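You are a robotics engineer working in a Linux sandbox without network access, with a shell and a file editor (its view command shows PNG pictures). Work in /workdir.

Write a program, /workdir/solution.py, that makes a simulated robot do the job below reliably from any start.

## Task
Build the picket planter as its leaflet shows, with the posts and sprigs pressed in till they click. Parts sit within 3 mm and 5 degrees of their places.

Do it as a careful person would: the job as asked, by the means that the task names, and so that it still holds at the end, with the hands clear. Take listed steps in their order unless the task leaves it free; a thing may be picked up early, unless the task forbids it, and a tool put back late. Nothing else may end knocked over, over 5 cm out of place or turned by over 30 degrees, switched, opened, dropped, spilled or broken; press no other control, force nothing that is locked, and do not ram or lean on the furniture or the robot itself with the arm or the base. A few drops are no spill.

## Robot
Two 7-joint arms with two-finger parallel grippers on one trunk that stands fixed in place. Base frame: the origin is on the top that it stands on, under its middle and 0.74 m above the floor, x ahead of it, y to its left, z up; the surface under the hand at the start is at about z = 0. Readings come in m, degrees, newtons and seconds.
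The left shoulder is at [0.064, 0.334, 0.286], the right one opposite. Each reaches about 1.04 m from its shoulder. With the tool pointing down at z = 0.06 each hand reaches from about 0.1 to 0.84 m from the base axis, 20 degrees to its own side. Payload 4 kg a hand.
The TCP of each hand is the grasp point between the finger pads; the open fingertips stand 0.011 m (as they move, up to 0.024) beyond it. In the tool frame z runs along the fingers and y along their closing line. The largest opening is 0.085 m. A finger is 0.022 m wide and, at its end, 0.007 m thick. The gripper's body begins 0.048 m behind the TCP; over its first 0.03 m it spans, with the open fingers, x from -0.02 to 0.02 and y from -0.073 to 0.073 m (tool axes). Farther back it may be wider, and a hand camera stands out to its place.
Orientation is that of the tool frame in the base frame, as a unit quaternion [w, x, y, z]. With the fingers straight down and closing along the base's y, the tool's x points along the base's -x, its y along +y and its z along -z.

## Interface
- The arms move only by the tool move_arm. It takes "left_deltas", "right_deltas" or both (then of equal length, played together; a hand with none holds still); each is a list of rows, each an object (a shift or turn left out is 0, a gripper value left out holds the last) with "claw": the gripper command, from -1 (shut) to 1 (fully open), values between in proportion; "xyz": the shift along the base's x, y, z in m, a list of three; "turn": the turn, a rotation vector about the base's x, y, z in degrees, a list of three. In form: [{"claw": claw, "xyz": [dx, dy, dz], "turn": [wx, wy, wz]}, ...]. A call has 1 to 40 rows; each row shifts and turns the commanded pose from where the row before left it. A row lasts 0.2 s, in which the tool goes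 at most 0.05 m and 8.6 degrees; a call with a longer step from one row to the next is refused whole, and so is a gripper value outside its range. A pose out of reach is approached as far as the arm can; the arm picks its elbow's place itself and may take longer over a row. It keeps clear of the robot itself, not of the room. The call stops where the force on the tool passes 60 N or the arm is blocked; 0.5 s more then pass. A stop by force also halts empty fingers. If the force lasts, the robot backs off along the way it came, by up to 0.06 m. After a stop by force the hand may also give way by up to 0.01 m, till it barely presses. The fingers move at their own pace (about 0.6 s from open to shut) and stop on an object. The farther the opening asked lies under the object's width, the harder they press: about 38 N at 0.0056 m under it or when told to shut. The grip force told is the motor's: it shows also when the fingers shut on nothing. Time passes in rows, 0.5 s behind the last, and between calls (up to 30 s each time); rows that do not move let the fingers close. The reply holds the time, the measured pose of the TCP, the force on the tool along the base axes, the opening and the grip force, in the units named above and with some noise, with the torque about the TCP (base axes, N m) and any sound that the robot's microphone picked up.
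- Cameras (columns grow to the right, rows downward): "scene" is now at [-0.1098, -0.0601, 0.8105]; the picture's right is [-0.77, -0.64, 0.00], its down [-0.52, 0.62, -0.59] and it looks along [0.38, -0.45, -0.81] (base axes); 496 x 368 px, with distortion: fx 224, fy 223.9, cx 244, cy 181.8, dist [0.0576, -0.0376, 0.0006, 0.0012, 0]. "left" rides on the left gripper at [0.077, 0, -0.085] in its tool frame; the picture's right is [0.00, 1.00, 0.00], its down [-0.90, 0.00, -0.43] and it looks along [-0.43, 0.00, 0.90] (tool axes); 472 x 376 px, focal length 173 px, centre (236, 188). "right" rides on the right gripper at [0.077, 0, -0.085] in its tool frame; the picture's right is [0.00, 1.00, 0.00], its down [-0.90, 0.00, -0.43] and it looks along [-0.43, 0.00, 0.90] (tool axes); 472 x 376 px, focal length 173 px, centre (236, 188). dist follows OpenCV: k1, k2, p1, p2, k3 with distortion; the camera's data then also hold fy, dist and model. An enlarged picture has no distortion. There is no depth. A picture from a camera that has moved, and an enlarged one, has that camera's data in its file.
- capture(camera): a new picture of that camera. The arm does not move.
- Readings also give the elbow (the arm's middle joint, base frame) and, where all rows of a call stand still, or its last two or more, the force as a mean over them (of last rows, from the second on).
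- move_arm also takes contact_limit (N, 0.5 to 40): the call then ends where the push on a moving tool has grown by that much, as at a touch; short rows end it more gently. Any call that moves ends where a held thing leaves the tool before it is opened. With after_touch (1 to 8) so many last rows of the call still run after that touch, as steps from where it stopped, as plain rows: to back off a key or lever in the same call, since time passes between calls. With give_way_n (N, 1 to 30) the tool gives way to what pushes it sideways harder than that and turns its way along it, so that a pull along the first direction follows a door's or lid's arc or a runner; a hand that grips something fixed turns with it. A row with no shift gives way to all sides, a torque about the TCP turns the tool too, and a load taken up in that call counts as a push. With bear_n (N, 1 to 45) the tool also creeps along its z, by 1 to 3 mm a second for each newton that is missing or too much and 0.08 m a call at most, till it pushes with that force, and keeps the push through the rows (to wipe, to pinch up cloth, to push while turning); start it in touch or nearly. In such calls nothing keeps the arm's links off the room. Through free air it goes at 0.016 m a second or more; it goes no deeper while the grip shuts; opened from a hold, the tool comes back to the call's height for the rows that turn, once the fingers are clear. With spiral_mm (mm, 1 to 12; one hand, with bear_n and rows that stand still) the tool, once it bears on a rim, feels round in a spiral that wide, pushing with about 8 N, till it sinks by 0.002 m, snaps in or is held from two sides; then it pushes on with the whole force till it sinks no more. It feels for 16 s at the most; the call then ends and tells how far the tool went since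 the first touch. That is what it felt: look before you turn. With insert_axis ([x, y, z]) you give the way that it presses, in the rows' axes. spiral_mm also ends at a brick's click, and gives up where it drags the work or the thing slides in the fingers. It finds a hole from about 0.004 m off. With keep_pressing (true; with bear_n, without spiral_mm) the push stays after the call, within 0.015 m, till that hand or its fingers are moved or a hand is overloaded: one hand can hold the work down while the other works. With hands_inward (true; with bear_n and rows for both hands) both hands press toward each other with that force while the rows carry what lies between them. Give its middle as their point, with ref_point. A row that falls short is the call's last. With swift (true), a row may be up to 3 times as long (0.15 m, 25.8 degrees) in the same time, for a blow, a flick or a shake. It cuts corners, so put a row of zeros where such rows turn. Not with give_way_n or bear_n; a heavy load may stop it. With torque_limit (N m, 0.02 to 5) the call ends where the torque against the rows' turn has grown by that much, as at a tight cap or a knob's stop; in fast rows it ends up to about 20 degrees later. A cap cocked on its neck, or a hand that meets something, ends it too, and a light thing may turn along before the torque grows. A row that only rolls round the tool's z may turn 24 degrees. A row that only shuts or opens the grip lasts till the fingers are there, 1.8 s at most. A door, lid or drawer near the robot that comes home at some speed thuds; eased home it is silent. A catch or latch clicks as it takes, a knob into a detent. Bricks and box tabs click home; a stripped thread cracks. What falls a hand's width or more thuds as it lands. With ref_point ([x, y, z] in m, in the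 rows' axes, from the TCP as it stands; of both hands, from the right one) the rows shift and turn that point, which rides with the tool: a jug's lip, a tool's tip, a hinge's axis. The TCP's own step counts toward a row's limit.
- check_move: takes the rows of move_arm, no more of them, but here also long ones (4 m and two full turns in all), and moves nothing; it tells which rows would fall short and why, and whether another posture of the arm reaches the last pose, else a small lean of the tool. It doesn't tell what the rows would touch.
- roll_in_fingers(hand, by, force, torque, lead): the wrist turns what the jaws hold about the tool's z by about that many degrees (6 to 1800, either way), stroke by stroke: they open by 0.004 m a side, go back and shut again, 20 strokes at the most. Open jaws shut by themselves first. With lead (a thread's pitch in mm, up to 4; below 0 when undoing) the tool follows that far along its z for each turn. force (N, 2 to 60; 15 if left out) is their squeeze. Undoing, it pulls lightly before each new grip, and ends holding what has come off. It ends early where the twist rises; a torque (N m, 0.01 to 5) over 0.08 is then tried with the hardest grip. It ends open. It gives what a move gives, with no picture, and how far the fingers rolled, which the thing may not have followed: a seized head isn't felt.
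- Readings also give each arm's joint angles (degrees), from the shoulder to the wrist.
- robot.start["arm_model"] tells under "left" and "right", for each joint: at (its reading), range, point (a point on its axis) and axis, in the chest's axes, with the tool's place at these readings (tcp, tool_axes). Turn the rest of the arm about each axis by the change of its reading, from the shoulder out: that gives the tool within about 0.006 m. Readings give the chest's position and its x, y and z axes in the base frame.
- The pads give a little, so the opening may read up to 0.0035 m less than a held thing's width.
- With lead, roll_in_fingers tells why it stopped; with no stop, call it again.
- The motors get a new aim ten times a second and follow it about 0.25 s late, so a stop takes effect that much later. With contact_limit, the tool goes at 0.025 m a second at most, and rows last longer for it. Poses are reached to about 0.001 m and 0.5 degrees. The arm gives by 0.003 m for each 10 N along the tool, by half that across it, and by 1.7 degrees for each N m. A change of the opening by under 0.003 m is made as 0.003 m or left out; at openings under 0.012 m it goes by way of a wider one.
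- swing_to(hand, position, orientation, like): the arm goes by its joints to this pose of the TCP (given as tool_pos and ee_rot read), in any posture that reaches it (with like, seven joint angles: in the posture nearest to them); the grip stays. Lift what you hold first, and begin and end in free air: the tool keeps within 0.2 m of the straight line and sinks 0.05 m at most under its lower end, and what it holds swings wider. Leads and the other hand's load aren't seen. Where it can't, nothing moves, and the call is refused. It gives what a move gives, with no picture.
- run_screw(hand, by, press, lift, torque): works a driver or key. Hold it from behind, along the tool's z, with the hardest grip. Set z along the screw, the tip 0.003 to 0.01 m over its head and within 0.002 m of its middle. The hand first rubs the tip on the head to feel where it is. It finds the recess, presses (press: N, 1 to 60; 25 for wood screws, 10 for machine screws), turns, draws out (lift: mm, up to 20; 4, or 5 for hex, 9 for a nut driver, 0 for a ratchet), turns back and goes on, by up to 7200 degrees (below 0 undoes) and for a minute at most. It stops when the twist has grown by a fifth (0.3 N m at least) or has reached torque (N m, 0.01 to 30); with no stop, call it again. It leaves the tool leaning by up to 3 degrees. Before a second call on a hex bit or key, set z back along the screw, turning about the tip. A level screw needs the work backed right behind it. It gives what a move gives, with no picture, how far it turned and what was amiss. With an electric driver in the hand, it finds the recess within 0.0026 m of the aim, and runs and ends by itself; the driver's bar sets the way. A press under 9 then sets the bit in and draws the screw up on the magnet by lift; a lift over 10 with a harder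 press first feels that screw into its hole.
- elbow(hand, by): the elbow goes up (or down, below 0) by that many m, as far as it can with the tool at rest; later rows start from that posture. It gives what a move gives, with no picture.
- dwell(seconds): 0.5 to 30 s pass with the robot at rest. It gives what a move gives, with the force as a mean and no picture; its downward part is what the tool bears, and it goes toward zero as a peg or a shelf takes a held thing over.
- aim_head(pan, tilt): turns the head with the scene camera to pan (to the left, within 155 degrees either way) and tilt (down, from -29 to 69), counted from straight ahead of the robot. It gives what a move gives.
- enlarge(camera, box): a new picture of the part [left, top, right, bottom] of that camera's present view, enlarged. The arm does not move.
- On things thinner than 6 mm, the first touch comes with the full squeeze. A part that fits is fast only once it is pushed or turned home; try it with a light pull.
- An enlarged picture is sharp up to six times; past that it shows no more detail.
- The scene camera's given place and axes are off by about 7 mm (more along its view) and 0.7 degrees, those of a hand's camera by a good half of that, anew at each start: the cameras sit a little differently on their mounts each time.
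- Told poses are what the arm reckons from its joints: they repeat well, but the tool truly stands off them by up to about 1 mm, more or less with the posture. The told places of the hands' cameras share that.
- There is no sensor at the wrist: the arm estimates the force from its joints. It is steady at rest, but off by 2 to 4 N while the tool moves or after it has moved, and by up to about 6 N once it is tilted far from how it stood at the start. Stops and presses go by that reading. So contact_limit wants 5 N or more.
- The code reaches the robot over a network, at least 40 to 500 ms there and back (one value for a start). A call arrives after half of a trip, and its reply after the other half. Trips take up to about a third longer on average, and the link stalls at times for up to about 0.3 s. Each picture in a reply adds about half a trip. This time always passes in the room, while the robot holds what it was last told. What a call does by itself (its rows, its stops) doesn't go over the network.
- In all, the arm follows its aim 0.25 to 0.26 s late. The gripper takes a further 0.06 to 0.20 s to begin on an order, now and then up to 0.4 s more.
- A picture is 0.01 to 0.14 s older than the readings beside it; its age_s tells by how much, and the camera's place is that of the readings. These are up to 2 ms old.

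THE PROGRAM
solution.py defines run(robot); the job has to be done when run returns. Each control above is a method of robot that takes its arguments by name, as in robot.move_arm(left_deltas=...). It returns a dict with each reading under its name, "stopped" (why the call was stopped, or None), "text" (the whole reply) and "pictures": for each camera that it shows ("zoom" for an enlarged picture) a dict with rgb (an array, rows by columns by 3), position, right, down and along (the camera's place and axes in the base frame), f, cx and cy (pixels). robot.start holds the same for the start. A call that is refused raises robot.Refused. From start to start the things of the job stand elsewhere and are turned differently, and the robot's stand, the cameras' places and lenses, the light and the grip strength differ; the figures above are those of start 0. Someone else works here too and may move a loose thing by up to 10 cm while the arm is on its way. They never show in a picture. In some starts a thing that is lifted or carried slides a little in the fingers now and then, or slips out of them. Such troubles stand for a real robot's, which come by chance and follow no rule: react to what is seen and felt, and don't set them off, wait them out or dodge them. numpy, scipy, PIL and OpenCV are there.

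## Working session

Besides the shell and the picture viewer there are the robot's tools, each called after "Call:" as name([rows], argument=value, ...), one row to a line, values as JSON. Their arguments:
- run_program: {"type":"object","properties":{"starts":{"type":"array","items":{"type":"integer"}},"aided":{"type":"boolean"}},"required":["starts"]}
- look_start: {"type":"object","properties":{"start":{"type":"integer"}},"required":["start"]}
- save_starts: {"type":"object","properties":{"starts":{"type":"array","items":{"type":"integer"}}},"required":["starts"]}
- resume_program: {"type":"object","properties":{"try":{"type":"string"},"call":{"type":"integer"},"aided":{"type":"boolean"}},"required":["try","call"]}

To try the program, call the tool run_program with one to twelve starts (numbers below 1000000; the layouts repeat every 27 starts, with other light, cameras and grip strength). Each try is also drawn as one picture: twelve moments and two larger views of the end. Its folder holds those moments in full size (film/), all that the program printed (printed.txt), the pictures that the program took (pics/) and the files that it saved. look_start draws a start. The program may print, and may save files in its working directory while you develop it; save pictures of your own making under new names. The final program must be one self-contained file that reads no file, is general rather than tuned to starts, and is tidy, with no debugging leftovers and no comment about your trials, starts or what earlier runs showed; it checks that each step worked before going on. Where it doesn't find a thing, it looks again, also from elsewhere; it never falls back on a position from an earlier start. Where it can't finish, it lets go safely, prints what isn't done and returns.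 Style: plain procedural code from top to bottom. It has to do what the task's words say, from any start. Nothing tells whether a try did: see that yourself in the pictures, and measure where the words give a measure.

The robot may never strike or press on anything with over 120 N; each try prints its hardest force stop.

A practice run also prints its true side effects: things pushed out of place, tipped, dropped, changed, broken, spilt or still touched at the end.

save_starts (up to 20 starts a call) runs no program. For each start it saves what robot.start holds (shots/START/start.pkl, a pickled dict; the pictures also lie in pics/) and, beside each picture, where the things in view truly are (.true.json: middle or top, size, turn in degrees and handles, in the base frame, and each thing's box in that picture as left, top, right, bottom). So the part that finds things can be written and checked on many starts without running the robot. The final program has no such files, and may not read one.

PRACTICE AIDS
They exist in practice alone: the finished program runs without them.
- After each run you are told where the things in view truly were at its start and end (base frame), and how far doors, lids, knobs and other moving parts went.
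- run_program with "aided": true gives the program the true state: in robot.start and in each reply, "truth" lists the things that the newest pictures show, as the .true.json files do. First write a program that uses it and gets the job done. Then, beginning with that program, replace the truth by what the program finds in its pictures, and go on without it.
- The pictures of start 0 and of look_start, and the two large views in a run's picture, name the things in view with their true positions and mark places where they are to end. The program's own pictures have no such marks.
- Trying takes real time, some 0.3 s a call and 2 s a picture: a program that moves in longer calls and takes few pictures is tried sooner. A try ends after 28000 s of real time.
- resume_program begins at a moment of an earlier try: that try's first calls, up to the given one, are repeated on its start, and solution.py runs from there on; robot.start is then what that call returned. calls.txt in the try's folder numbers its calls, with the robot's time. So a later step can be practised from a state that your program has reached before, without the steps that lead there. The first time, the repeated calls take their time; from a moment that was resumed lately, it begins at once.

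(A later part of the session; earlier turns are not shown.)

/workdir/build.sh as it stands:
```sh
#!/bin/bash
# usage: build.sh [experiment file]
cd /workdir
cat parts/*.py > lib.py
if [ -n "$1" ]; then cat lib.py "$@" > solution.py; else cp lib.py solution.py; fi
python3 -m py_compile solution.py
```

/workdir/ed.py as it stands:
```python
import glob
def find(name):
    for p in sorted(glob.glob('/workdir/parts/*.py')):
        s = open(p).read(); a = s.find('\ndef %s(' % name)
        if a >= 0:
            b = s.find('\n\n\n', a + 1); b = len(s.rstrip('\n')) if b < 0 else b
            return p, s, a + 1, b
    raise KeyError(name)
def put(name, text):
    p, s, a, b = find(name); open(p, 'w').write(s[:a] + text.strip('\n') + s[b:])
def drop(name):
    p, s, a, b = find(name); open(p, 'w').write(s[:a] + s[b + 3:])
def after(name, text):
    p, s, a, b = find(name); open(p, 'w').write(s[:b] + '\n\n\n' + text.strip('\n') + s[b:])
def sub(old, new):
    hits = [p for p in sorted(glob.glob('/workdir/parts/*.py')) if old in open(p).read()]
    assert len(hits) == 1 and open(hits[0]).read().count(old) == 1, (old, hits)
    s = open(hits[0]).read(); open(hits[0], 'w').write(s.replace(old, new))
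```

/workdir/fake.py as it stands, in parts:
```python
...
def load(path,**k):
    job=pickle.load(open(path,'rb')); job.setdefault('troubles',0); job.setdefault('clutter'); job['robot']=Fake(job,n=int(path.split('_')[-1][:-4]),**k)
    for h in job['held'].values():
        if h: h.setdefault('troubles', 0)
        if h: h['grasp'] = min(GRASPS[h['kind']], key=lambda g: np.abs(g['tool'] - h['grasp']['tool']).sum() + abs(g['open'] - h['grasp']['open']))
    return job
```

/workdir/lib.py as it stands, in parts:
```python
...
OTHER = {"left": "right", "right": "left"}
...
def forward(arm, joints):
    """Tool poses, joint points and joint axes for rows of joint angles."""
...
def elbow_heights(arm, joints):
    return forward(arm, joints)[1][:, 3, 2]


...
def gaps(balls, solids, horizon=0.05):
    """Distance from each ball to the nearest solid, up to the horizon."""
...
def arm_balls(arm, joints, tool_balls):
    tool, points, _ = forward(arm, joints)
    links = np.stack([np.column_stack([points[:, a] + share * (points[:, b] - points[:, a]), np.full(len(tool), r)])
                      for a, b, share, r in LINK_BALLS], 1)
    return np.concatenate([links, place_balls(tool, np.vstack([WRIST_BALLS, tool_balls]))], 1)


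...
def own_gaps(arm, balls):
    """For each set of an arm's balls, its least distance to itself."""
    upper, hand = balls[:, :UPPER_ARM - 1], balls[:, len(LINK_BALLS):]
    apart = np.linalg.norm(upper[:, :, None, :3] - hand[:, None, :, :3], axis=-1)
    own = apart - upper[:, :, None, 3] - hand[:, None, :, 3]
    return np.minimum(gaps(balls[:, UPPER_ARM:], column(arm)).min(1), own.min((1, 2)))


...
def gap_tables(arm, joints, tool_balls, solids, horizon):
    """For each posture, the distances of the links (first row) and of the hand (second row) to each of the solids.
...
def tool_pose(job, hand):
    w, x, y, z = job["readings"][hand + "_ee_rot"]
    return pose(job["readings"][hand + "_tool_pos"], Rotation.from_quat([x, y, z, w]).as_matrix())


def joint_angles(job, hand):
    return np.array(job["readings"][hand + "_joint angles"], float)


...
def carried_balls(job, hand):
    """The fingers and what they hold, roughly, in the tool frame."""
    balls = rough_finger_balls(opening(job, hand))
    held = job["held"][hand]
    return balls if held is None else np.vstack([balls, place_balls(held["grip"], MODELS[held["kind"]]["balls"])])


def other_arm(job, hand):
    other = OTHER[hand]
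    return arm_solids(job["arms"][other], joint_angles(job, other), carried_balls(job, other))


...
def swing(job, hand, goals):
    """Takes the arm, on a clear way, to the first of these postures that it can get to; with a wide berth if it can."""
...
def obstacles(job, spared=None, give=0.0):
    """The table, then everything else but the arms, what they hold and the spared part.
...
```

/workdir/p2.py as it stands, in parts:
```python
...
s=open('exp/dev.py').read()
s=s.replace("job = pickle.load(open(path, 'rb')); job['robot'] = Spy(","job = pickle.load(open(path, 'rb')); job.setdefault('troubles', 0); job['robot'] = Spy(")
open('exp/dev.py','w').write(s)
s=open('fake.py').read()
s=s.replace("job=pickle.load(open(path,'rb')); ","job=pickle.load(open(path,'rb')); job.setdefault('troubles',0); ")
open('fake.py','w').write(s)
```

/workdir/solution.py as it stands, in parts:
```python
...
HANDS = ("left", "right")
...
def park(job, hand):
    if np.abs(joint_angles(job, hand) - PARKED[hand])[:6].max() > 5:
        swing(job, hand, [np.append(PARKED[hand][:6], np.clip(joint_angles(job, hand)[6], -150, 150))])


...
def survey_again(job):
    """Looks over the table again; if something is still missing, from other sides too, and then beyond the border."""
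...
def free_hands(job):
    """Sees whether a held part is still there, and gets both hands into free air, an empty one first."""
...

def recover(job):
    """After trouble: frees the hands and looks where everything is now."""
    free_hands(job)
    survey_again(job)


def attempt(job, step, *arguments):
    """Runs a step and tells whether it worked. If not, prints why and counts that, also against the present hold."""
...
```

```bash
cd /workdir; for i in $(seq 1 56); do [ -f /tmp/bash_jobs.1000/d45036ae4066/rc ] && break; sleep 10; done; cat /tmp/bash_jobs.1000/d45036ae4066/stdout; ls tmp/sw_*
```

```text
== old 2856 failed [] time 419 max 31.0 pieces 6360 travel 106 other goal 7
[('[0.025]', 2795), ('[0.02]', 59), ('[0.015]', 2)]
mid [0.015 0.023 0.025 0.026 0.029 0.042 0.076]
mid2 [0.016 0.025 0.025 0.027 0.043 0.1   0.1  ]
low [-0.002  0.002  0.007  0.012  0.017  0.024  0.034]
dip [-0.075 -0.051 -0.039 -0.028 -0.012 -0.001  0.   ]
== new 2856 failed [] time 1716 max 48.2 pieces 7586 travel 112 other goal 150
[('[  0.025   0.06  100.   ]', 2609), ('[  0.025   0.04  200.   ]', 119), ('[  0.02    0.025 700.   ]', 59), ('[  0.02   0.06 100.  ]', 54), ('[  0.025   0.04  100.   ]', 8), ('[  0.012   0.015 700.   ]', 2), ('[  0.015   0.02  700.   ]', 2), ('[  0.008   0.01  700.   ]', 1), ('[  0.02   0.04 200.  ]', 1), ('[  0.02   0.04 100.  ]', 1)]
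mid [0.01  0.025 0.027 0.041 0.06  0.067 0.087]
mid2 [0.01  0.026 0.033 0.048 0.067 0.1   0.1  ]
low [-0.002  0.002  0.007  0.013  0.017  0.025  0.038]
dip [-0.071 -0.03  -0.021 -0.008 -0.     0.     0.   ]
tmp/sw_new_0.pkl
tmp/sw_new_1.pkl
tmp/sw_old_0.pkl
tmp/sw_old_1.pkl
```

```bash
cd /workdir; ./build.sh; cp solution.py cand_059.py; cp final_047.py solution.py; md5sum cand_059.py lib.py; awk 'length>120' cand_059.py | head; export OMP_NUM_THREADS=1; (python3 t_dry.py 0 new > tmp/dry_new_0.txt 2>&1 & python3 t_dry.py 1 new > tmp/dry_new_1.txt 2>&1 ; wait); cat tmp/dry_new_0.txt tmp/dry_new_1.txt
```

```text
f9a59578b896380234836095202f1ece  cand_059.py
f9a59578b896380234836095202f1ece  lib.py
Still running in the background as job /tmp/bash_jobs.1000/dbf3220ef2c7 (pid 13903).
```

```bash
cd /workdir; cat tmp/dry_new_0.txt tmp/dry_new_1.txt; ls tmp/dry_old*txt 2>/dev/null
```

```text
0 runs/034_start27/job_44.pkl edge -0.734 built 15 swings 108 calls 280 t 194
2 runs/029_start29/job_34.pkl edge -0.885 built 15 swings 103 calls 265 t 158
4 runs/034_start31/job_32.pkl edge -0.733 built 15 swings 115 calls 288 t 187
6 runs/034_start33/job_33.pkl edge -0.484 built 15 swings 111 calls 330 t 257
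8 runs/029_start35/job_32.pkl edge -0.784 built 15 swings 91 calls 244 t 146
10 runs/029_start37/job_34.pkl edge -0.786 built 15 swings 115 calls 290 t 159
1 runs/034_start28/job_30.pkl edge -0.832 built 15 swings 95 calls 254 t 161
3 runs/034_start30/job_31.pkl edge -0.687 built 15 swings 104 calls 270 t 158
5 runs/029_start32/job_32.pkl edge -0.835 built 15 swings 109 calls 293 t 194
7 runs/034_start34/job_34.pkl edge -0.484 built 15 swings 95 calls 350 t 266
9 runs/029_start36/job_31.pkl edge -0.484 built 15 swings 96 calls 354 t 232
```

```bash
cd /workdir; cat tmp/dry_new_0.txt tmp/dry_new_1.txt; ls /tmp/bash_jobs.1000/dbf3220ef2c7
```

```text
0 runs/034_start27/job_44.pkl edge -0.734 built 15 swings 108 calls 280 t 194
2 runs/029_start29/job_34.pkl edge -0.885 built 15 swings 103 calls 265 t 158
4 runs/034_start31/job_32.pkl edge -0.733 built 15 swings 115 calls 288 t 187
6 runs/034_start33/job_33.pkl edge -0.484 built 15 swings 111 calls 330 t 257
8 runs/029_start35/job_32.pkl edge -0.784 built 15 swings 91 calls 244 t 146
10 runs/029_start37/job_34.pkl edge -0.786 built 15 swings 115 calls 290 t 159
12 runs/029_start39/job_30.pkl edge -0.885 built 15 swings 102 calls 265 t 203
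14 runs/029_start41/job_34.pkl edge -0.482 built 15 swings 102 calls 266 t 206
16 runs/034_start43/job_37.pkl edge -0.483 built 15 swings 102 calls 253 t 186
18 runs/034_start72/job_30.pkl edge -0.736 built 15 swings 109 calls 299 t 157
20 runs/029_start47/job_32.pkl edge -0.484 built 15 swings 103 calls 314 t 230
22 runs/034_start49/job_30.pkl edge -0.885 built 15 swings 118 calls 287 t 154
1 runs/034_start28/job_30.pkl edge -0.832 built 15 swings 95 calls 254 t 161
3 runs/034_start30/job_31.pkl edge -0.687 built 15 swings 104 calls 270 t 158
5 runs/029_start32/job_32.pkl edge -0.835 built 15 swings 109 calls 293 t 194
7 runs/034_start34/job_34.pkl edge -0.484 built 15 swings 95 calls 350 t 266
9 runs/029_start36/job_31.pkl edge -0.484 built 15 swings 96 calls 354 t 232
11 runs/029_start38/job_31.pkl edge -0.783 built 15 swings 106 calls 312 t 210
13 runs/034_start40/job_28.pkl edge -0.433 built 15 swings 107 calls 309 t 301
15 runs/029_start42/job_30.pkl edge -0.886 built 15 swings 94 calls 271 t 185
Trouble: the right arm found no clear way.
Trouble: the right arm found no clear way.
Trouble: the right arm found no clear way.
17 runs/029_start44/job_30.pkl edge -0.735 built 15 swings 105 calls 292 t 277
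19 runs/028_start19/job_33.pkl edge -0.737 built 15 swings 107 calls 374 t 247
pid
stderr
stdout
waiter
```

```bash
cd /workdir; export OMP_NUM_THREADS=1; cat > t_sw4.py <<'E'
import sys,time,pickle
import numpy as np, lib as S
np.set_printoptions(precision=3,suppress=True,linewidth=200)
lay=int(sys.argv[1])
L=pickle.load(open('tmp/dry_new_%d.pkl'%lay,'rb'))
for k,(job,hand,goals) in enumerate(L):
    if k+1<len(L) and L[k+1][0]['troubles']>job['troubles']:
        arm=job['arms'][hand]; q0=S.joint_angles(job,hand); balls=S.carried_balls(job,hand); solids=S.obstacles(job)+S.other_arm(job,hand)
        print(k,hand,'built',job['built'],'held',{h:v and v['kind'] for h,v in job['held'].items()},'goals',len(goals))
        print(' q0',q0,'tool',S.tool_pose(job,hand)[:3,3],'other',S.joint_angles(job,S.OTHER[hand]))
        for q in [q0,*goals]:
            T=S.gap_tables(arm,q[None],balls,solids,0.063)[0]
            print('  ',q,S.forward(arm,q[None])[0][0][:3,3],'elbow',S.elbow_heights(arm,q[None]),[(int(r),int(c),round(float(T[r,c]),3)) for r,c in zip(*np.nonzero(T<0.03))],len(solids))
E
python3 t_sw4.py 17
```

```text
81 right built [0, 1, 2, 3, 4, 5, 6, 7, 8, 9, 10, 11, 12] held {'left': None, 'right': None} goals 1
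 q0 [-140.26    35.938  -67.002  122.955   -3.449   74.759  -50.412] tool [ 0.157 -0.454  0.228] other [76.619 27.651 -0.05  82.261 -4.169 39.873 64.562]
   [-140.26    35.938  -67.002  122.955   -3.449   74.759  -50.412] [ 0.157 -0.454  0.228] elbow [0.63] [] 101
   [  0.    -28.      0.     75.      0.     85.    -50.412] [ 0.323 -0.329  0.665] elbow [0.658] [] 101
82 right built [0, 1, 2, 3, 4, 5, 6, 7, 8, 9, 10, 11, 12] held {'left': None, 'right': None} goals 1
 q0 [-140.26    35.938  -67.002  122.955   -3.449   74.759  -50.412] tool [ 0.157 -0.454  0.228] other [76.619 27.651 -0.05  82.261 -4.169 39.873 64.562]
   [-140.26    35.938  -67.002  122.955   -3.449   74.759  -50.412] [ 0.157 -0.454  0.228] elbow [0.63] [] 101
   [  0.    -28.      0.     75.      0.     85.    -50.412] [ 0.323 -0.329  0.665] elbow [0.658] [] 101
83 right built [0, 1, 2, 3, 4, 5, 6, 7, 8, 9, 10, 11, 12] held {'left': None, 'right': None} goals 1
 q0 [-140.26    35.938  -67.002  122.955   -3.449   74.759  -50.412] tool [ 0.157 -0.454  0.228] other [76.619 27.651 -0.05  82.261 -4.169 39.873 64.562]
   [-140.26    35.938  -67.002  122.955   -3.449   74.759  -50.412] [ 0.157 -0.454  0.228] elbow [0.63] [] 101
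   [  0.    -28.      0.     75.      0.     85.    -50.412] [ 0.323 -0.329  0.665] elbow [0.658] [] 101
```

```bash
cd /workdir; export OMP_NUM_THREADS=1; cat > t_sw5.py <<'E'
import sys,time,pickle,importlib,copy
import numpy as np
np.set_printoptions(precision=3,suppress=True,linewidth=200)
lay,k=int(sys.argv[1]),int(sys.argv[2])
L=pickle.load(open('tmp/dry_new_%d.pkl'%lay,'rb'))
for j in range(k-4,k+6):
    job,hand,goals=L[j]; print(j,hand,np.array(job['readings'][hand+'_joint angles']).round(),'->',goals[0].round(),len(goals),job['troubles'],{h:v and v['kind'] for h,v in job['held'].items()})
for name in sys.argv[3:]:
  S=importlib.import_module(name)
  class Dry:
    class Refused(Exception): pass
    def __init__(s,job): s.job=job; s.lines=[]
    def swing_to(s,hand,position,orientation,like):
        q=np.array(like); s.lines.append(q); T=S.forward(s.job['arms'][hand],q[None])[0][0]; x,y,z,w=S.Rotation.from_matrix(T[:3,:3]).as_quat()
        return {hand+'_tool_pos':T[:3,3],hand+'_ee_rot':[w,x,y,z],hand+'_joint angles':q,'stopped':None}
  for seed in range(3):
    job,hand,goals=copy.deepcopy(L[k]); job['rng']=np.random.default_rng(seed); job['robot']=R=Dry(job); t=time.process_time()
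    try: S.swing(job,hand,list(goals)); print(name,seed,'ok',len(R.lines),time.process_time()-t)
    except S.Trouble: print(name,seed,'fail',time.process_time()-t)
job,hand,goals=L[k]; arm=job['arms'][hand]; q0=S.joint_angles(job,hand); balls=S.carried_balls(job,hand); ob=S.obstacles(job); solids=ob+S.other_arm(job,hand)
print('base',job['base'][:3,3],'left tool',S.tool_pose(job,'left')[:3,3],len(ob))
for q in np.linspace(q0,goals[0],15):
    B=S.arm_balls(arm,q[None],balls); print(q.round(),S.forward(arm,q[None])[0][0][:3,3],S.gaps(B,ob,0.2).min().round(3),S.gaps(B,solids[len(ob):],0.2).min().round(3),S.own_gaps(arm,B))
E
python3 t_sw5.py 17 81 lib_047 lib
```

```text
77 right [-86. -17. -40. 129. -14.  77.  -7.] -> [-96.  20. -46. 129.  53.  27.  51.] 5 0 {'left': None, 'right': None}
78 right [ -41.   32.  -29.  127. -110.  -52.   -3.] -> [-116.   41.    0.  127.  119.  -50.  -15.] 5 0 {'left': None, 'right': None}
79 right [-153.   62.  -73.  127. -149.  -26. -118.] -> [-152.   27.  -78.  122.  -11.   84.  -49.] 5 0 {'left': None, 'right': 'short'}
80 left [  0. -28.   0.  75.   0.  85. 136.] -> [77. 28. -0. 82. -4. 40. 65.] 4 0 {'left': None, 'right': 'short'}
81 right [-140.   36.  -67.  123.   -3.   75.  -50.] -> [  0. -28.   0.  75.   0.  85. -50.] 1 0 {'left': None, 'right': None}
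82 right [-140.   36.  -67.  123.   -3.   75.  -50.] -> [  0. -28.   0.  75.   0.  85. -50.] 1 1 {'left': None, 'right': None}
83 right [-140.   36.  -67.  123.   -3.   75.  -50.] -> [  0. -28.   0.  75.   0.  85. -50.] 1 2 {'left': None, 'right': None}
84 left [77. 28. -0. 82. -4. 40. 65.] -> [  0. -28.   0.  75.   0.  85.  65.] 1 3 {'left': None, 'right': None}
85 right [-140.   36.  -67.  123.   -3.   75.  -50.] -> [-138.  -19. -137.  127.  -14.   27.  -81.] 5 3 {'left': None, 'right': None}
86 right [-138.  -19. -137.  127.  -14.   27.  -81.] -> [ -6.  26.   0. 115.  -3.  39. -94.] 5 3 {'left': None, 'right': None}
lib_047 0 fail 18.59307076
lib_047 1 fail 19.974037258
lib_047 2 fail 22.143800186999997
lib 0 fail 22.495085830999997
lib 1 fail 24.294559148999994
lib 2 fail 21.967183674999987
base [ 0.23  -0.381  0.   ] left tool [ 0.194 -0.303  0.285] 80
[-140.   36.  -67.  123.   -3.   75.  -50.] [ 0.157 -0.454  0.228] 0.032 0.047 [0.04]
[-130.   31.  -62.  120.   -3.   75.  -50.] [ 0.168 -0.471  0.225] 0.021 0.04 [0.05]
[-120.   27.  -57.  116.   -3.   76.  -50.] [ 0.184 -0.487  0.227] 0.019 0.031 [0.05]
[-110.   22.  -53.  113.   -3.   77.  -50.] [ 0.204 -0.502  0.235] 0.026 0.023 [0.05]
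[-100.   18.  -48.  109.   -2.   78.  -50.] [ 0.229 -0.513  0.249] 0.044 0.014 [0.05]
[-90.  13. -43. 106.  -2.  78. -50.] [ 0.257 -0.519  0.269] 0.072 0.007 [0.05]
[-80.   9. -38. 102.  -2.  79. -50.] [ 0.288 -0.518  0.297] 0.101 0.001 [0.05]
[-70.   4. -34.  99.  -2.  80. -50.] [ 0.318 -0.509  0.331] 0.13 -0.002 [0.05]
[-60.  -1. -29.  96.  -1.  81. -50.] [ 0.345 -0.491  0.371] 0.158 -0.003 [0.05]
[-50.  -5. -24.  92.  -1.  81. -50.] [ 0.367 -0.466  0.415] 0.144 -0.0 [0.05]
[-40. -10. -19.  89.  -1.  82. -50.] [ 0.38  -0.435  0.464] 0.12 0.005 [0.05]
[-30. -14. -14.  85.  -1.  83. -50.] [ 0.382 -0.402  0.515] 0.106 0.011 [0.05]
[-20. -19. -10.  82.  -0.  84. -50.] [ 0.372 -0.371  0.566] 0.106 0.019 [0.05]
[-10. -23.  -5.  78.  -0.  84. -50.] [ 0.352 -0.345  0.617] 0.123 0.027 [0.05]
[  0. -28.   0.  75.   0.  85. -50.] [ 0.323 -0.329  0.665] 0.155 0.036 [0.05]
```

```bash
cd /workdir; cat parts/54_survey.py; cat tmp/dry_new_0.txt tmp/dry_new_1.txt | tail -22
```

```text
# ---------------------------------------------------------------- taking stock

WORK_AREA = [(0.45, 0.54), (0.47, 0.18), (0.28, 0.12), (0.08, 0.14), (0.1, 0.5), (0.28, 0.4)]
NEXT_DOOR = [(0.45, 0.76), (0.18, 0.76), (0.2, 0.9), (0.43, 0.9)]


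def new_job(robot):
    start = robot.start
    job = {"robot": robot,
           "readings": {key: value for key, value in start.items() if key.startswith(HANDS)},
           "arms": {hand: read_arm(start["arm_model"][hand], np.array(start["chest position"])) for hand in HANDS},
           "mount_error": {camera: np.eye(4) for camera in (*HANDS, "scene")},
           "rng": np.random.default_rng(0),
           "edge": None, "far": 0.685,       # the table's right edge (y) and, till it is seen, a limit ahead (x)
           "base": None, "rack": None, "holder": None, "leaflet": None,
           "border": None,                   # the y beyond which other people's things stand
           "clutter": None,                  # solids round those things, once they have been mapped
           "loose": [],                      # parts that stand or lie about: kind and frame
           "held": dict.fromkeys(HANDS),     # for each hand None, or kind, grasp and the part's frame in the tool's
           "built": [],                      # indices into PLACES
           "failed": [],                     # tool poses at which a pick did not work
           "troubles": 0,                    # failed steps since the last part went in
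           "clicked": False}
    job["aim"] = {hand: tool_pose(job, hand) for hand in HANDS}
    return job


def rough_edge(job):
    """The table's right edge as the head's camera sees it, with some margin."""
    edge = table_edge(make_view(job, "scene", job["robot"].start["pictures"]["scene"]))
    for pan in (-60, -35, -85):
        if edge is None:
            command(job, "aim_head", pan=pan, tilt=50)
            edge = table_edge(make_view(job, "scene", command(job, "capture", camera="scene")["pictures"]["scene"]))
    if edge is None:
        raise Trouble("the table was not found")
    return edge + 0.02


def overview(job, spots, slant=0):
    """Pictures of these spots (x, and y from the table's edge) from above, by a hand's camera."""
    views = []
    for x, y in spots:
        centre = (x, job["edge"] + y - 0.02, 0.02)
        camera, hand = "left" if centre[1] > 0.2 else "right", holding_hand(job)
        park(job, OTHER[camera])
        swing(job, camera, outlooks(job, camera, patch(centre, 0.17), 0.42, slant=slant))
        view = [close_up(job, camera, patch(centre, 0.23))]
        views += without(view, job["held"][hand]["kind"], held_frame(job, hand)) if hand else view
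    return views


def base_views(job, hand, points, slant):
    """Pictures by one hand's camera, from three sides, of these points (in the base's frame)."""
    park(job, OTHER[hand])
    views = []
    for _ in range(3):
        views.append(look_at(job, hand, carry(job["base"], points), 0.33, unlike=views, slant=slant))
    return views


def find_kit(job, views):
    """Finds the base, the rack and what stands round them; tells whether all were found."""
    job["base"] = find_base(job, views)
    if job["base"] is None:
        return False
    if not calibrate(job, [view for hand in HANDS[::-1] for view in base_views(job, hand, patch(0.04 * Z, 0.105), 15)]):
        return False
    for view in views:
        view["frame"] = view["told"] @ job["mount_error"][view["camera"]]
    job["edge"], job["far"] = find_table(job, views)
    leaflet, holder, rack = find_leaflet(job, views), find_holder(job, views), find_rack(job, views)
    if leaflet is None or holder is None or rack is None:
        return False
    job.update(leaflet=leaflet, holder=holder, rack=rack, border=rack[1, 3] + 0.105)
    job["loose"] = [{"kind": kind, "frame": rack @ slot, "slot": slot} for kind, slot in SLOTS]
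    return True


def first_survey(job, slant):
    """Finds the table and the whole kit, in pictures taken at this slant."""
    job["edge"] = rough_edge(job)
    views = overview(job, WORK_AREA, slant)
    if not find_kit(job, views):
        raise Trouble("the kit was not found")
    find_loose_parts(job, views)


def missing_kinds(job):
    """The kinds of the parts that are neither built in, nor held, nor at a known place."""
    kinds = [kind for place, (kind, _) in enumerate(PLACES) if place not in job["built"]]
    for part in job["loose"] + [held for held in job["held"].values() if held]:
        kinds.remove(part["kind"])
    return kinds


def find_again(job, views, name, parts):
    """The frame of a thing with these parts in it, where it was or else near there; None if it isn't seen."""
    shape, before = joined_shape(name, parts), job[name]
    near = sorted(views, key=lambda view: -lookup(view, patch(before[:3, 3], 0.14))[2].sum())[:4]
    samples = np.vstack([MODELS[name]["samples"]]
                        + [placed_samples(frame, MODELS[kind]["samples"]) * [1, 1, 1, 1, 0.4] for kind, frame in parts])
    steps = table_grid(np.arange(-0.13, 0.131, 0.01), np.arange(-0.13, 0.131, 0.01)).reshape(-1, 3)
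    guess, _ = best_fit(views, before @ flat_frames(steps, range(-42, 43, 6)), samples[::2], (8, 8, 0, 0, 0, 5), 3)
    stayed, moved = (fit_shape(shape, start, near, (9, 9, 1, 0, 0, 5)) for start in (before, guess))
    frame, share = moved if moved[1] > stayed[1] + 0.05 else stayed
    return levelled(frame) if share > 0.25 else None


def filled_slots(job, views):
    """The parts that stand in the rack."""
    parts = []
    for kind, slot in SLOTS:
        frame = job["rack"] @ slot
        if colour_scores(views, frame, MODELS[kind]["samples"]) > 0.6:
            parts.append({"kind": kind, "frame": frame, "slot": slot})
    return parts


def unsettled_parts(job, views):
    """The posts or panels that stand in the planter without being known to be home."""
    parts, hiders = [], placed_pieces(job["base"], planter_shape(job)["pieces"])
    for kind, frame in (PLACES[place] for place in open_places(job)):
        if kind not in SPRIG_LEAVES and colour_scores(views, job["base"] @ frame, MODELS[kind]["samples"]) > 0.85:
            frame, share = fit_shape(MODELS[kind]["shape"], job["base"] @ frame, views, (2, 2, 12, 2, 4, 2),
                                     hiders=hiders, tries=500)
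            parts += [{"kind": kind, "frame": frame}] * int(share > 0.4)
    return parts


def find_loose_parts(job, views):
    for name, parts in (("holder", []),
                        ("rack", [(part["kind"], part["slot"]) for part in job["loose"] if "slot" in part])):
        frame = find_again(job, views, name, parts)
        job[name] = job[name] if frame is None else frame
    job["loose"] = []
    for part in filled_slots(job, views) + unsettled_parts(job, views):
        job["loose"] += [part] * (part["kind"] in missing_kinds(job))
    for part in built_parts(job) + job["loose"]:
        views = without(views, part["kind"], part["frame"])
    for finder in (standing_sprigs, lying_sprigs):
        for kind, frame in finder(job, views, [kind for kind in missing_kinds(job) if kind in SPRIG_LEAVES]):
            job["loose"].append({"kind": kind, "frame": frame})
            views = without(views, kind, frame)
    for kind in [kind for kind in missing_kinds(job)[::-1] if kind not in SPRIG_LEAVES]:
        frame = lying_white_part(job, views, kind, obstacles(job))
        if frame is not None:
            job["loose"].append({"kind": kind, "frame": frame})
            views = without(views, kind, frame)


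def take_stock(job, views):
    """Finds everything anew; tells whether nothing is missing."""
    base = find_again(job, views, "base", [PLACES[place] for place in job["built"]])
    job["base"] = job["base"] if base is None else base
    find_loose_parts(job, views)
    return base is not None and not missing_kinds(job)


def has_strayed(job, part):
    return "slot" not in part and extent(part["kind"], part["frame"])[:, 1].max() > job["border"] - 0.02


def survey_again(job):
    """Looks over the table again; if something is still missing, from other sides too, and then beyond the border."""
    views = overview(job, WORK_AREA)
    if is_fenced(job):
        views += base_views(job, "left" if job["held"]["right"] else "right", patch(0.13 * Z, 0.12, 0.11), 35)
    if not take_stock(job, views):
        views += overview(job, WORK_AREA, 30)
        take_stock(job, views)
    if not holding_hand(job) and (missing_kinds(job) or any(has_strayed(job, part) for part in job["loose"])):
        beyond = overview(job, NEXT_DOOR) + overview(job, NEXT_DOOR, 30)
        job["clutter"] = find_clutter(job, beyond)
        take_stock(job, views + beyond)
10 runs/029_start37/job_34.pkl edge -0.786 built 15 swings 115 calls 290 t 159
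12 runs/029_start39/job_30.pkl edge -0.885 built 15 swings 102 calls 265 t 203
14 runs/029_start41/job_34.pkl edge -0.482 built 15 swings 102 calls 266 t 206
16 runs/034_start43/job_37.pkl edge -0.483 built 15 swings 102 calls 253 t 186
18 runs/034_start72/job_30.pkl edge -0.736 built 15 swings 109 calls 299 t 157
20 runs/029_start47/job_32.pkl edge -0.484 built 15 swings 103 calls 314 t 230
22 runs/034_start49/job_30.pkl edge -0.885 built 15 swings 118 calls 287 t 154
24 runs/034_start51/job_31.pkl edge -0.885 built 15 swings 104 calls 268 t 171
1 runs/034_start28/job_30.pkl edge -0.832 built 15 swings 95 calls 254 t 161
3 runs/034_start30/job_31.pkl edge -0.687 built 15 swings 104 calls 270 t 158
5 runs/029_start32/job_32.pkl edge -0.835 built 15 swings 109 calls 293 t 194
7 runs/034_start34/job_34.pkl edge -0.484 built 15 swings 95 calls 350 t 266
9 runs/029_start36/job_31.pkl edge -0.484 built 15 swings 96 calls 354 t 232
11 runs/029_start38/job_31.pkl edge -0.783 built 15 swings 106 calls 312 t 210
13 runs/034_start40/job_28.pkl edge -0.433 built 15 swings 107 calls 309 t 301
15 runs/029_start42/job_30.pkl edge -0.886 built 15 swings 94 calls 271 t 185
Trouble: the right arm found no clear way.
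Trouble: the right arm found no clear way.
Trouble: the right arm found no clear way.
17 runs/029_start44/job_30.pkl edge -0.735 built 15 swings 105 calls 292 t 277
19 runs/028_start19/job_33.pkl edge -0.737 built 15 swings 107 calls 374 t 247
21 runs/028_start21/job_30.pkl edge -0.686 built 15 swings 117 calls 319 t 192
```

```bash
cd /workdir; cat parts/74_set.py; cat parts/70_hold.py
```

```text
# ---------------------------------------------------------------- setting parts in

ENTRY = {"post": POST_PEG, "panel": 0.084, **dict.fromkeys(SPRIG_LEAVES, SPRIG_PEG)}


def aim_points(job, hand, place):
    hole = carry(job["base"], PLACES[place][1][:3, 3] * [0.6, 0.6, 0] + 0.04 * Z)
    return np.vstack([extent(PLACES[place][0], held_frame(job, hand)), patch(hole, 0.07)])


def align(job, views, planter, place, hiders):
    """Corrects each view's camera by how it sees the planter round this place."""
    base = job["base"]
    for view in views:
        seen, _ = fit_shape(planter, base, [view], (2.5, 2.5, 2.5, 0.15, 0.15, 0.3),
                            base @ pose(PLACES[place][1][:3, 3] + 0.04 * Z), hiders, 150)
        view.update(frame=base @ inverse(seen) @ view["frame"], hiders=placed_pieces(base, planter["pieces"]))


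def sight_part(job, hand, place, wary=False):
    """Sees the held part together with the planter, with both hands' cameras; tells whether the part was made out."""
    views = [close_up(job, camera, aim_points(job, hand, place)) for camera in (hand, OTHER[hand])]
    planter = planter_shape(job)
    hiders = placed_pieces(held_frame(job, hand), MODELS[PLACES[place][0]]["shape"]["pieces"])
    base, share = fit_shape(planter, job["base"], views, (5, 5, 1, 0.2, 0.2, 2), hiders=hiders, tries=500)
    if share < GOOD_FIT:
        raise Trouble("the planter is not where it was")
    job["base"] = levelled(base)
    align(job, views, planter, place, hiders)
    return measure_grip(job, hand, views, wary)


def home_pose(job, hand, place):
    """The tool pose at which the held part is home."""
    kind, frame = PLACES[place]
    return following(kind, held_frame(job, hand), job["base"] @ frame) @ tool_pose(job, hand)


def press(job, hand):
    """Pushes straight down, ever harder, till the part clicks or slides in the fingers, or the push is at its limit."""
    along = tool_pose(job, hand)[:3, 2]
    idle, height = force(job, hand)[2], tool_pose(job, hand)[2, 3]
    for _ in range(14):
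        if job["clicked"] or force(job, hand)[2] - idle > 44 or tool_pose(job, hand)[2, 3] < height - 0.006:
            break
        if glide(job, hand, shifted(job["aim"][hand], -0.0008 * (Z + along * along[2])), 0.001)["stopped"]:
            break
    glide(job, hand, tool_pose(job, hand))


def hover(job, hand, place):
    """Brings the held part over its place, with the other hand looking on."""
    held = job["held"][hand]
    kind, screens = held["kind"], [solid for part in built_parts(job) for solid in part_solids(part)]
    for _ in range(3):
        option = place_option(job, hand, place, held["grasp"], obstacles(job), held["grip"])
        if option is None:
            break
        park(job, OTHER[hand])
        go_to(job, hand, option["way"])
        lowered = settle(job["arms"][hand], [joint_angles(job, hand)], option["tool"])[0][0]
        at_entry = extent(kind, shifted(option["tool"], (ENTRY[kind] + 0.009) * Z) @ held["grip"])
        watch(job, hand, np.vstack([extent(kind, held_frame(job, hand)), at_entry, at_entry]),
              arm_solids(job["arms"][hand], lowered, carried_balls(job, hand)), screens)
        if not sight_part(job, hand, place):
            seek_in_fingers(job, hand)
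            raise Trouble(f"the {kind} is not as it was in the fingers")
        if np.all(np.abs(pose_error(home_pose(job, hand, place), option["tool"])) < in_steps((9, 9, 9, 5, 5, 5))):
            return
    raise Trouble(f"the {kind} can't be set in as it is held")


def feel_for_hole(job, hand):
    """Lets a post that bears on the rim of its hole feel its way in."""
    command(job, "move_arm", **{hand + "_deltas": [{"xyz": [0, 0, 0]}] * 2}, bear_n=14, spiral_mm=3,
            insert_axis=[0, 0, -1])
    job["aim"][hand] = tool_pose(job, hand)


def lower_in(job, hand, place):
    """Lowers the part into its place; where it lands on a rim, lifts it, looks again and tries a little aside."""
    kind, home = PLACES[place][0], home_pose(job, hand, place)
    entry = ENTRY[kind] * Z
    travel(job, hand, shifted(home, max(hover_shift(job, place)[2], ENTRY[kind] + 0.015) * Z), 0.015)
    for misses in range(3 if kind in SPRIG_LEAVES else 6):
        travel(job, hand, shifted(home, entry + 0.009 * Z), 0.005, contact_limit=8)
        sight_part(job, hand, place, wary=True)
        home = home_pose(job, hand, place)
        aside = 0.0013 * (misses > 1) * turn(Z, 90 * misses) @ X
        for height in (0.0055, 0.002):
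            creep(job, hand, shifted(home, aside + entry + height * Z))
        if kind == "panel":
            glide(job, hand, shifted(home, aside + 0.008 * Z), 0.003, contact_limit=9)
        if kind != "panel" or tool_pose(job, hand)[2, 3] < home[2, 3] + 0.01:
            glide(job, hand, shifted(home, aside - 0.004 * Z), 0.0015, contact_limit=8)
        if kind == "post" and not job["clicked"] and tool_pose(job, hand)[2, 3] > home[2, 3] + 0.005:
            feel_for_hole(job, hand)
        if job["clicked"] or tool_pose(job, hand)[2, 3] < home[2, 3] + 0.005:
            return
        rise = home[2, 3] + ENTRY[kind] + 0.013 - job["aim"][hand][2, 3]
        glide(job, hand, shifted(job["aim"][hand], rise * Z), 0.01)
    raise Trouble(f"the {kind} did not go in")


def press_from_above(job, place):
    """Presses a part home with the tips of the shut fingers."""
    option = press_option(job, place)
    if option is None:
        return
    hand = option["hand"]
    park(job, OTHER[hand])
    set_fingers(job, hand, 0)
    go_to(job, hand, option["way"])
    glide(job, hand, option["way"][-1], 0.002, contact_limit=7)
    if PLACES[place][0] != "panel":
        press(job, hand)
    glide(job, hand, option["way"][0], 0.015)


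def is_seated(job, place, proud=0.002):
    """Whether the hands' cameras see the part at its place, or no higher above it than `proud`."""
    kind, frame = PLACES[place]
    home, shape = job["base"] @ frame, MODELS[kind]["shape"]
    views = [close_up(job, camera, extent(kind, home), 0.03) for camera in HANDS]
    align(job, views, planter_shape(but_for(job, place)), place, placed_pieces(home, shape["pieces"]))
    seen, share = fit_part(views, kind, home, (2, 2, 8, 1.5, 4, 1.5), home)
    amiss = np.abs(extent(kind, seen) - extent(kind, home))
    return share > GOOD_FIT and amiss[:, 2].mean() < proud and amiss.max() < proud + 0.004


def set_in(job, hand, place):
    """Puts the held part in. A post or sprig is home once it has clicked, a panel once it is seen to be down."""
    kind = PLACES[place][0]
    hover(job, hand, place)
    job["clicked"] = False
    lower_in(job, hand, place)
    if kind != "panel":
        press(job, hand)
        if not job["clicked"] and not is_seated(job, place, 0.007):
            glide(job, hand, shifted(job["aim"][hand], 0.06 * Z), 0.01)
            raise Trouble(f"the {kind} is not in its hole")
    job["built"].append(place)
    let_go(job, hand, 0.06)
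    for _ in range(2):
        if is_seated(job, place) if kind == "panel" else job["clicked"]:
            return
        press_from_above(job, place)
    if not job["clicked"] and not is_seated(job, place):
        job["built"].remove(place)
        raise Trouble(f"the {kind} is not home")
    if not job["clicked"] and kind != "panel":
        print(f"The {kind} is seen to be home, but no click was heard.")


# ---------------------------------------------------------------- looking at what a hand holds

TRIES_PER_HOLD = 4


def holding_hand(job):
    return next((hand for hand in HANDS if job["held"][hand]), None)


def held_frame(job, hand):
    return tool_pose(job, hand) @ job["held"][hand]["grip"]


def extent(kind, frame):
    return carry(frame, MODELS[kind]["balls"][:, :3])


def following(kind, before, after):
    """The move that takes a part from one frame to another by the least turn that its symmetry allows."""
    if kind in SPRIG_LEAVES:
        return pose(after[:3, 3], axes_along(after[:3, 2], before[:3, 0])) @ inverse(before)
    return max(after @ turns_of(kind) @ inverse(before), key=np.trace)


def pinch_frame(job, hand):
    return tool_pose(job, hand) @ pose((fingertip(job["held"][hand]["grasp"]["width"]) - 0.01) * Z)


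def fit_held(job, hand, views, slack):
    """Fits the held part to the views; gives its frame and the share of edges that fit, 0 if the colours disagree.

    Mostly a part can slide, and turn about the closing line. A sprig is a little squashed."""
    kind, fingers, frame = job["held"][hand]["kind"], pinch_frame(job, hand), held_frame(job, hand)
    pinch = carry(inverse(frame), fingers[:3, 3])
    basis = pose(carry(frame, pinch * [kind == "panel", 0, 1]),
                 axes_along(frame[:3, 2], np.cross(fingers[:3, 1], frame[:3, 2])))
    across = basis[:3, 1] @ frame[:3, :3]
    squash = (kind in SPRIG_LEAVES) * SPRIG_GIVE / (opening(job, hand) + SPRIG_GIVE)
    frame, share = fit_part(views, kind, frame @ pose(rot=np.eye(3) - squash * np.outer(across, across)),
                            slack * np.array([4, 3, 4, 3, 5, 3]), basis, int(600 * slack ** 2))
    frame = pose(frame[:3, 3], axes_along(frame[:3, 2], frame[:3, 0]))
    return frame, share * (colour_scores(views, frame, MODELS[kind]["samples"]) > 0.3)


def has_lost(job, hand):
    return opening(job, hand) < 0.002


def check_hold(job, hand):
    if has_lost(job, hand):
        raise Trouble(f"the {job['held'][hand]['kind']} has slipped out")


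def measure_grip(job, hand, views, wary=False):
    """Works out from the views how the part sits in the fingers now; tells whether they show it well enough for that.

    Among other parts, whose edges can mislead, it is `wary`: it takes only small and clear corrections."""
    check_hold(job, hand)
    frame, share = fit_held(job, hand, views, 1)
    if share < 0.6 and not wary:
        far_frame, far_share = fit_held(job, hand, views, 3.5)
        if far_share > share + 0.1:
            frame, share = far_frame, far_share
    if share < (0.4 if wary else GOOD_FIT):
        return False
    job["held"][hand]["grip"] = inverse(tool_pose(job, hand)) @ frame
    return True


def seek_in_fingers(job, hand):
    """Finds roughly, by its colours, a part that has swung round in the fingers; such a hold is given up."""
    held, fingers, before = job["held"][hand], pinch_frame(job, hand), held_frame(job, hand)
    views = [close_up(job, camera, patch(fingers[:3, 3], 0.16, 0.16)) for camera in HANDS]
    for part in built_parts(job) + job["loose"]:
        views = without(views, part["kind"], part["frame"])
    samples, frame = MODELS[held["kind"]].get("lying", MODELS[held["kind"]]["samples"]), before
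    for spread in ((12, 1, 12, 25, 150, 25), (4, 0, 4, 8, 8, 8)):
        frame = best_frames(views, varied(fingers, frame, job["rng"].uniform(-1, 1, (30000, 6)) * in_steps(spread)),
                            samples, 1)[0]
    if colour_scores(views, frame, samples) > colour_scores(views, before, samples) + 0.25:
        held.update(grip=inverse(tool_pose(job, hand)) @ frame, troubles=TRIES_PER_HOLD)


def watch(job, hand, points, avoid, screens):
    """Brings the other hand's camera to where it sees these points from the side that this hand's can't judge."""
    side = unit(tool_pose(job, hand)[:3, 1] * [1, 1, 0])
    toward = [0.7 * Z + side, 0.7 * Z - side]
    swing(job, OTHER[hand], outlooks(job, OTHER[hand], points, 0.27, toward=toward, avoid=avoid, screens=screens))
```

```bash
cd /workdir; for i in $(seq 1 56); do [ -f /tmp/bash_jobs.1000/dbf3220ef2c7/rc ] && break; sleep 10; done; tail -n 4 tmp/dry_new_0.txt; tail -n 8 tmp/dry_new_1.txt; grep -n "^HANDS" parts/*
```

```text
20 runs/029_start47/job_32.pkl edge -0.484 built 15 swings 103 calls 314 t 230
22 runs/034_start49/job_30.pkl edge -0.885 built 15 swings 118 calls 287 t 154
24 runs/034_start51/job_31.pkl edge -0.885 built 15 swings 104 calls 268 t 171
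26 runs/028_start26/job_31.pkl edge -0.684 built 15 swings 103 calls 264 t 252
Trouble: the right arm found no clear way.
Trouble: the right arm found no clear way.
Trouble: the right arm found no clear way.
17 runs/029_start44/job_30.pkl edge -0.735 built 15 swings 105 calls 292 t 277
19 runs/028_start19/job_33.pkl edge -0.737 built 15 swings 107 calls 374 t 247
21 runs/028_start21/job_30.pkl edge -0.686 built 15 swings 117 calls 319 t 192
23 runs/028_start23/job_31.pkl edge -0.684 built 15 swings 96 calls 282 t 275
25 runs/034_start52/job_31.pkl edge -0.484 built 15 swings 106 calls 250 t 192
parts/00_head.py:19:HANDS = ("left", "right")
```

```bash
cd /workdir; python3 - <<'E'
from ed import *
put('recover','''
def recover(job):
    """After trouble: frees the hands, takes one arm out of the other's way (each in turn) and looks round anew."""
    free_hands(job)
    park(job, HANDS[(job["troubles"] + 1) % 2])
    survey_again(job)
''')
E
./build.sh; diff cand_059.py solution.py; cp solution.py final_059.py; rm -rf parts_059; cp -r parts parts_059; awk 'length>120' solution.py; python3 - <<'E'
import ast,re,collections
src=open('/workdir/solution.py').read(); t=ast.parse(src)
names=collections.Counter(n.id for n in ast.walk(t) if isinstance(n,ast.Name) and isinstance(n.ctx,ast.Load))
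top=[n.name for n in t.body if isinstance(n,(ast.FunctionDef,ast.ClassDef))]+[x.id for n in t.body if isinstance(n,ast.Assign) for tg in n.targets for x in ast.walk(tg) if isinstance(x,ast.Name)]
print('unused',[n for n in top if not names[n]])
import builtins,symtable
import importlib.util
spec=importlib.util.spec_from_file_location('s','/workdir/solution.py'); m=importlib.util.module_from_spec(spec); spec.loader.exec_module(m)
def walk(tb):
    for s in tb.get_symbols():
        if s.is_global() and s.is_referenced() and not hasattr(m,s.get_name()) and not hasattr(builtins,s.get_name()): print('undefined',tb.get_name(),s.get_name())
    for c in tb.get_children(): walk(c)
walk(symtable.symtable(src,'s','exec'))
print(len(src.splitlines()),'lines')
E
md5sum solution.py
```

```text
2601c2601
<     """After trouble: frees the hands and looks where everything is now."""
---
>     """After trouble: frees the hands, takes one arm out of the other's way (each in turn) and looks round anew."""
2602a2603
>     park(job, HANDS[(job["troubles"] + 1) % 2])
unused ['run']
undefined top share
undefined top a
undefined top y
undefined top x
undefined top corner
undefined top kind
undefined top holes
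undefined top k
undefined top grasps
undefined top grasp
2647 lines
007271b56055e656379a463f9c86559d  solution.py
```

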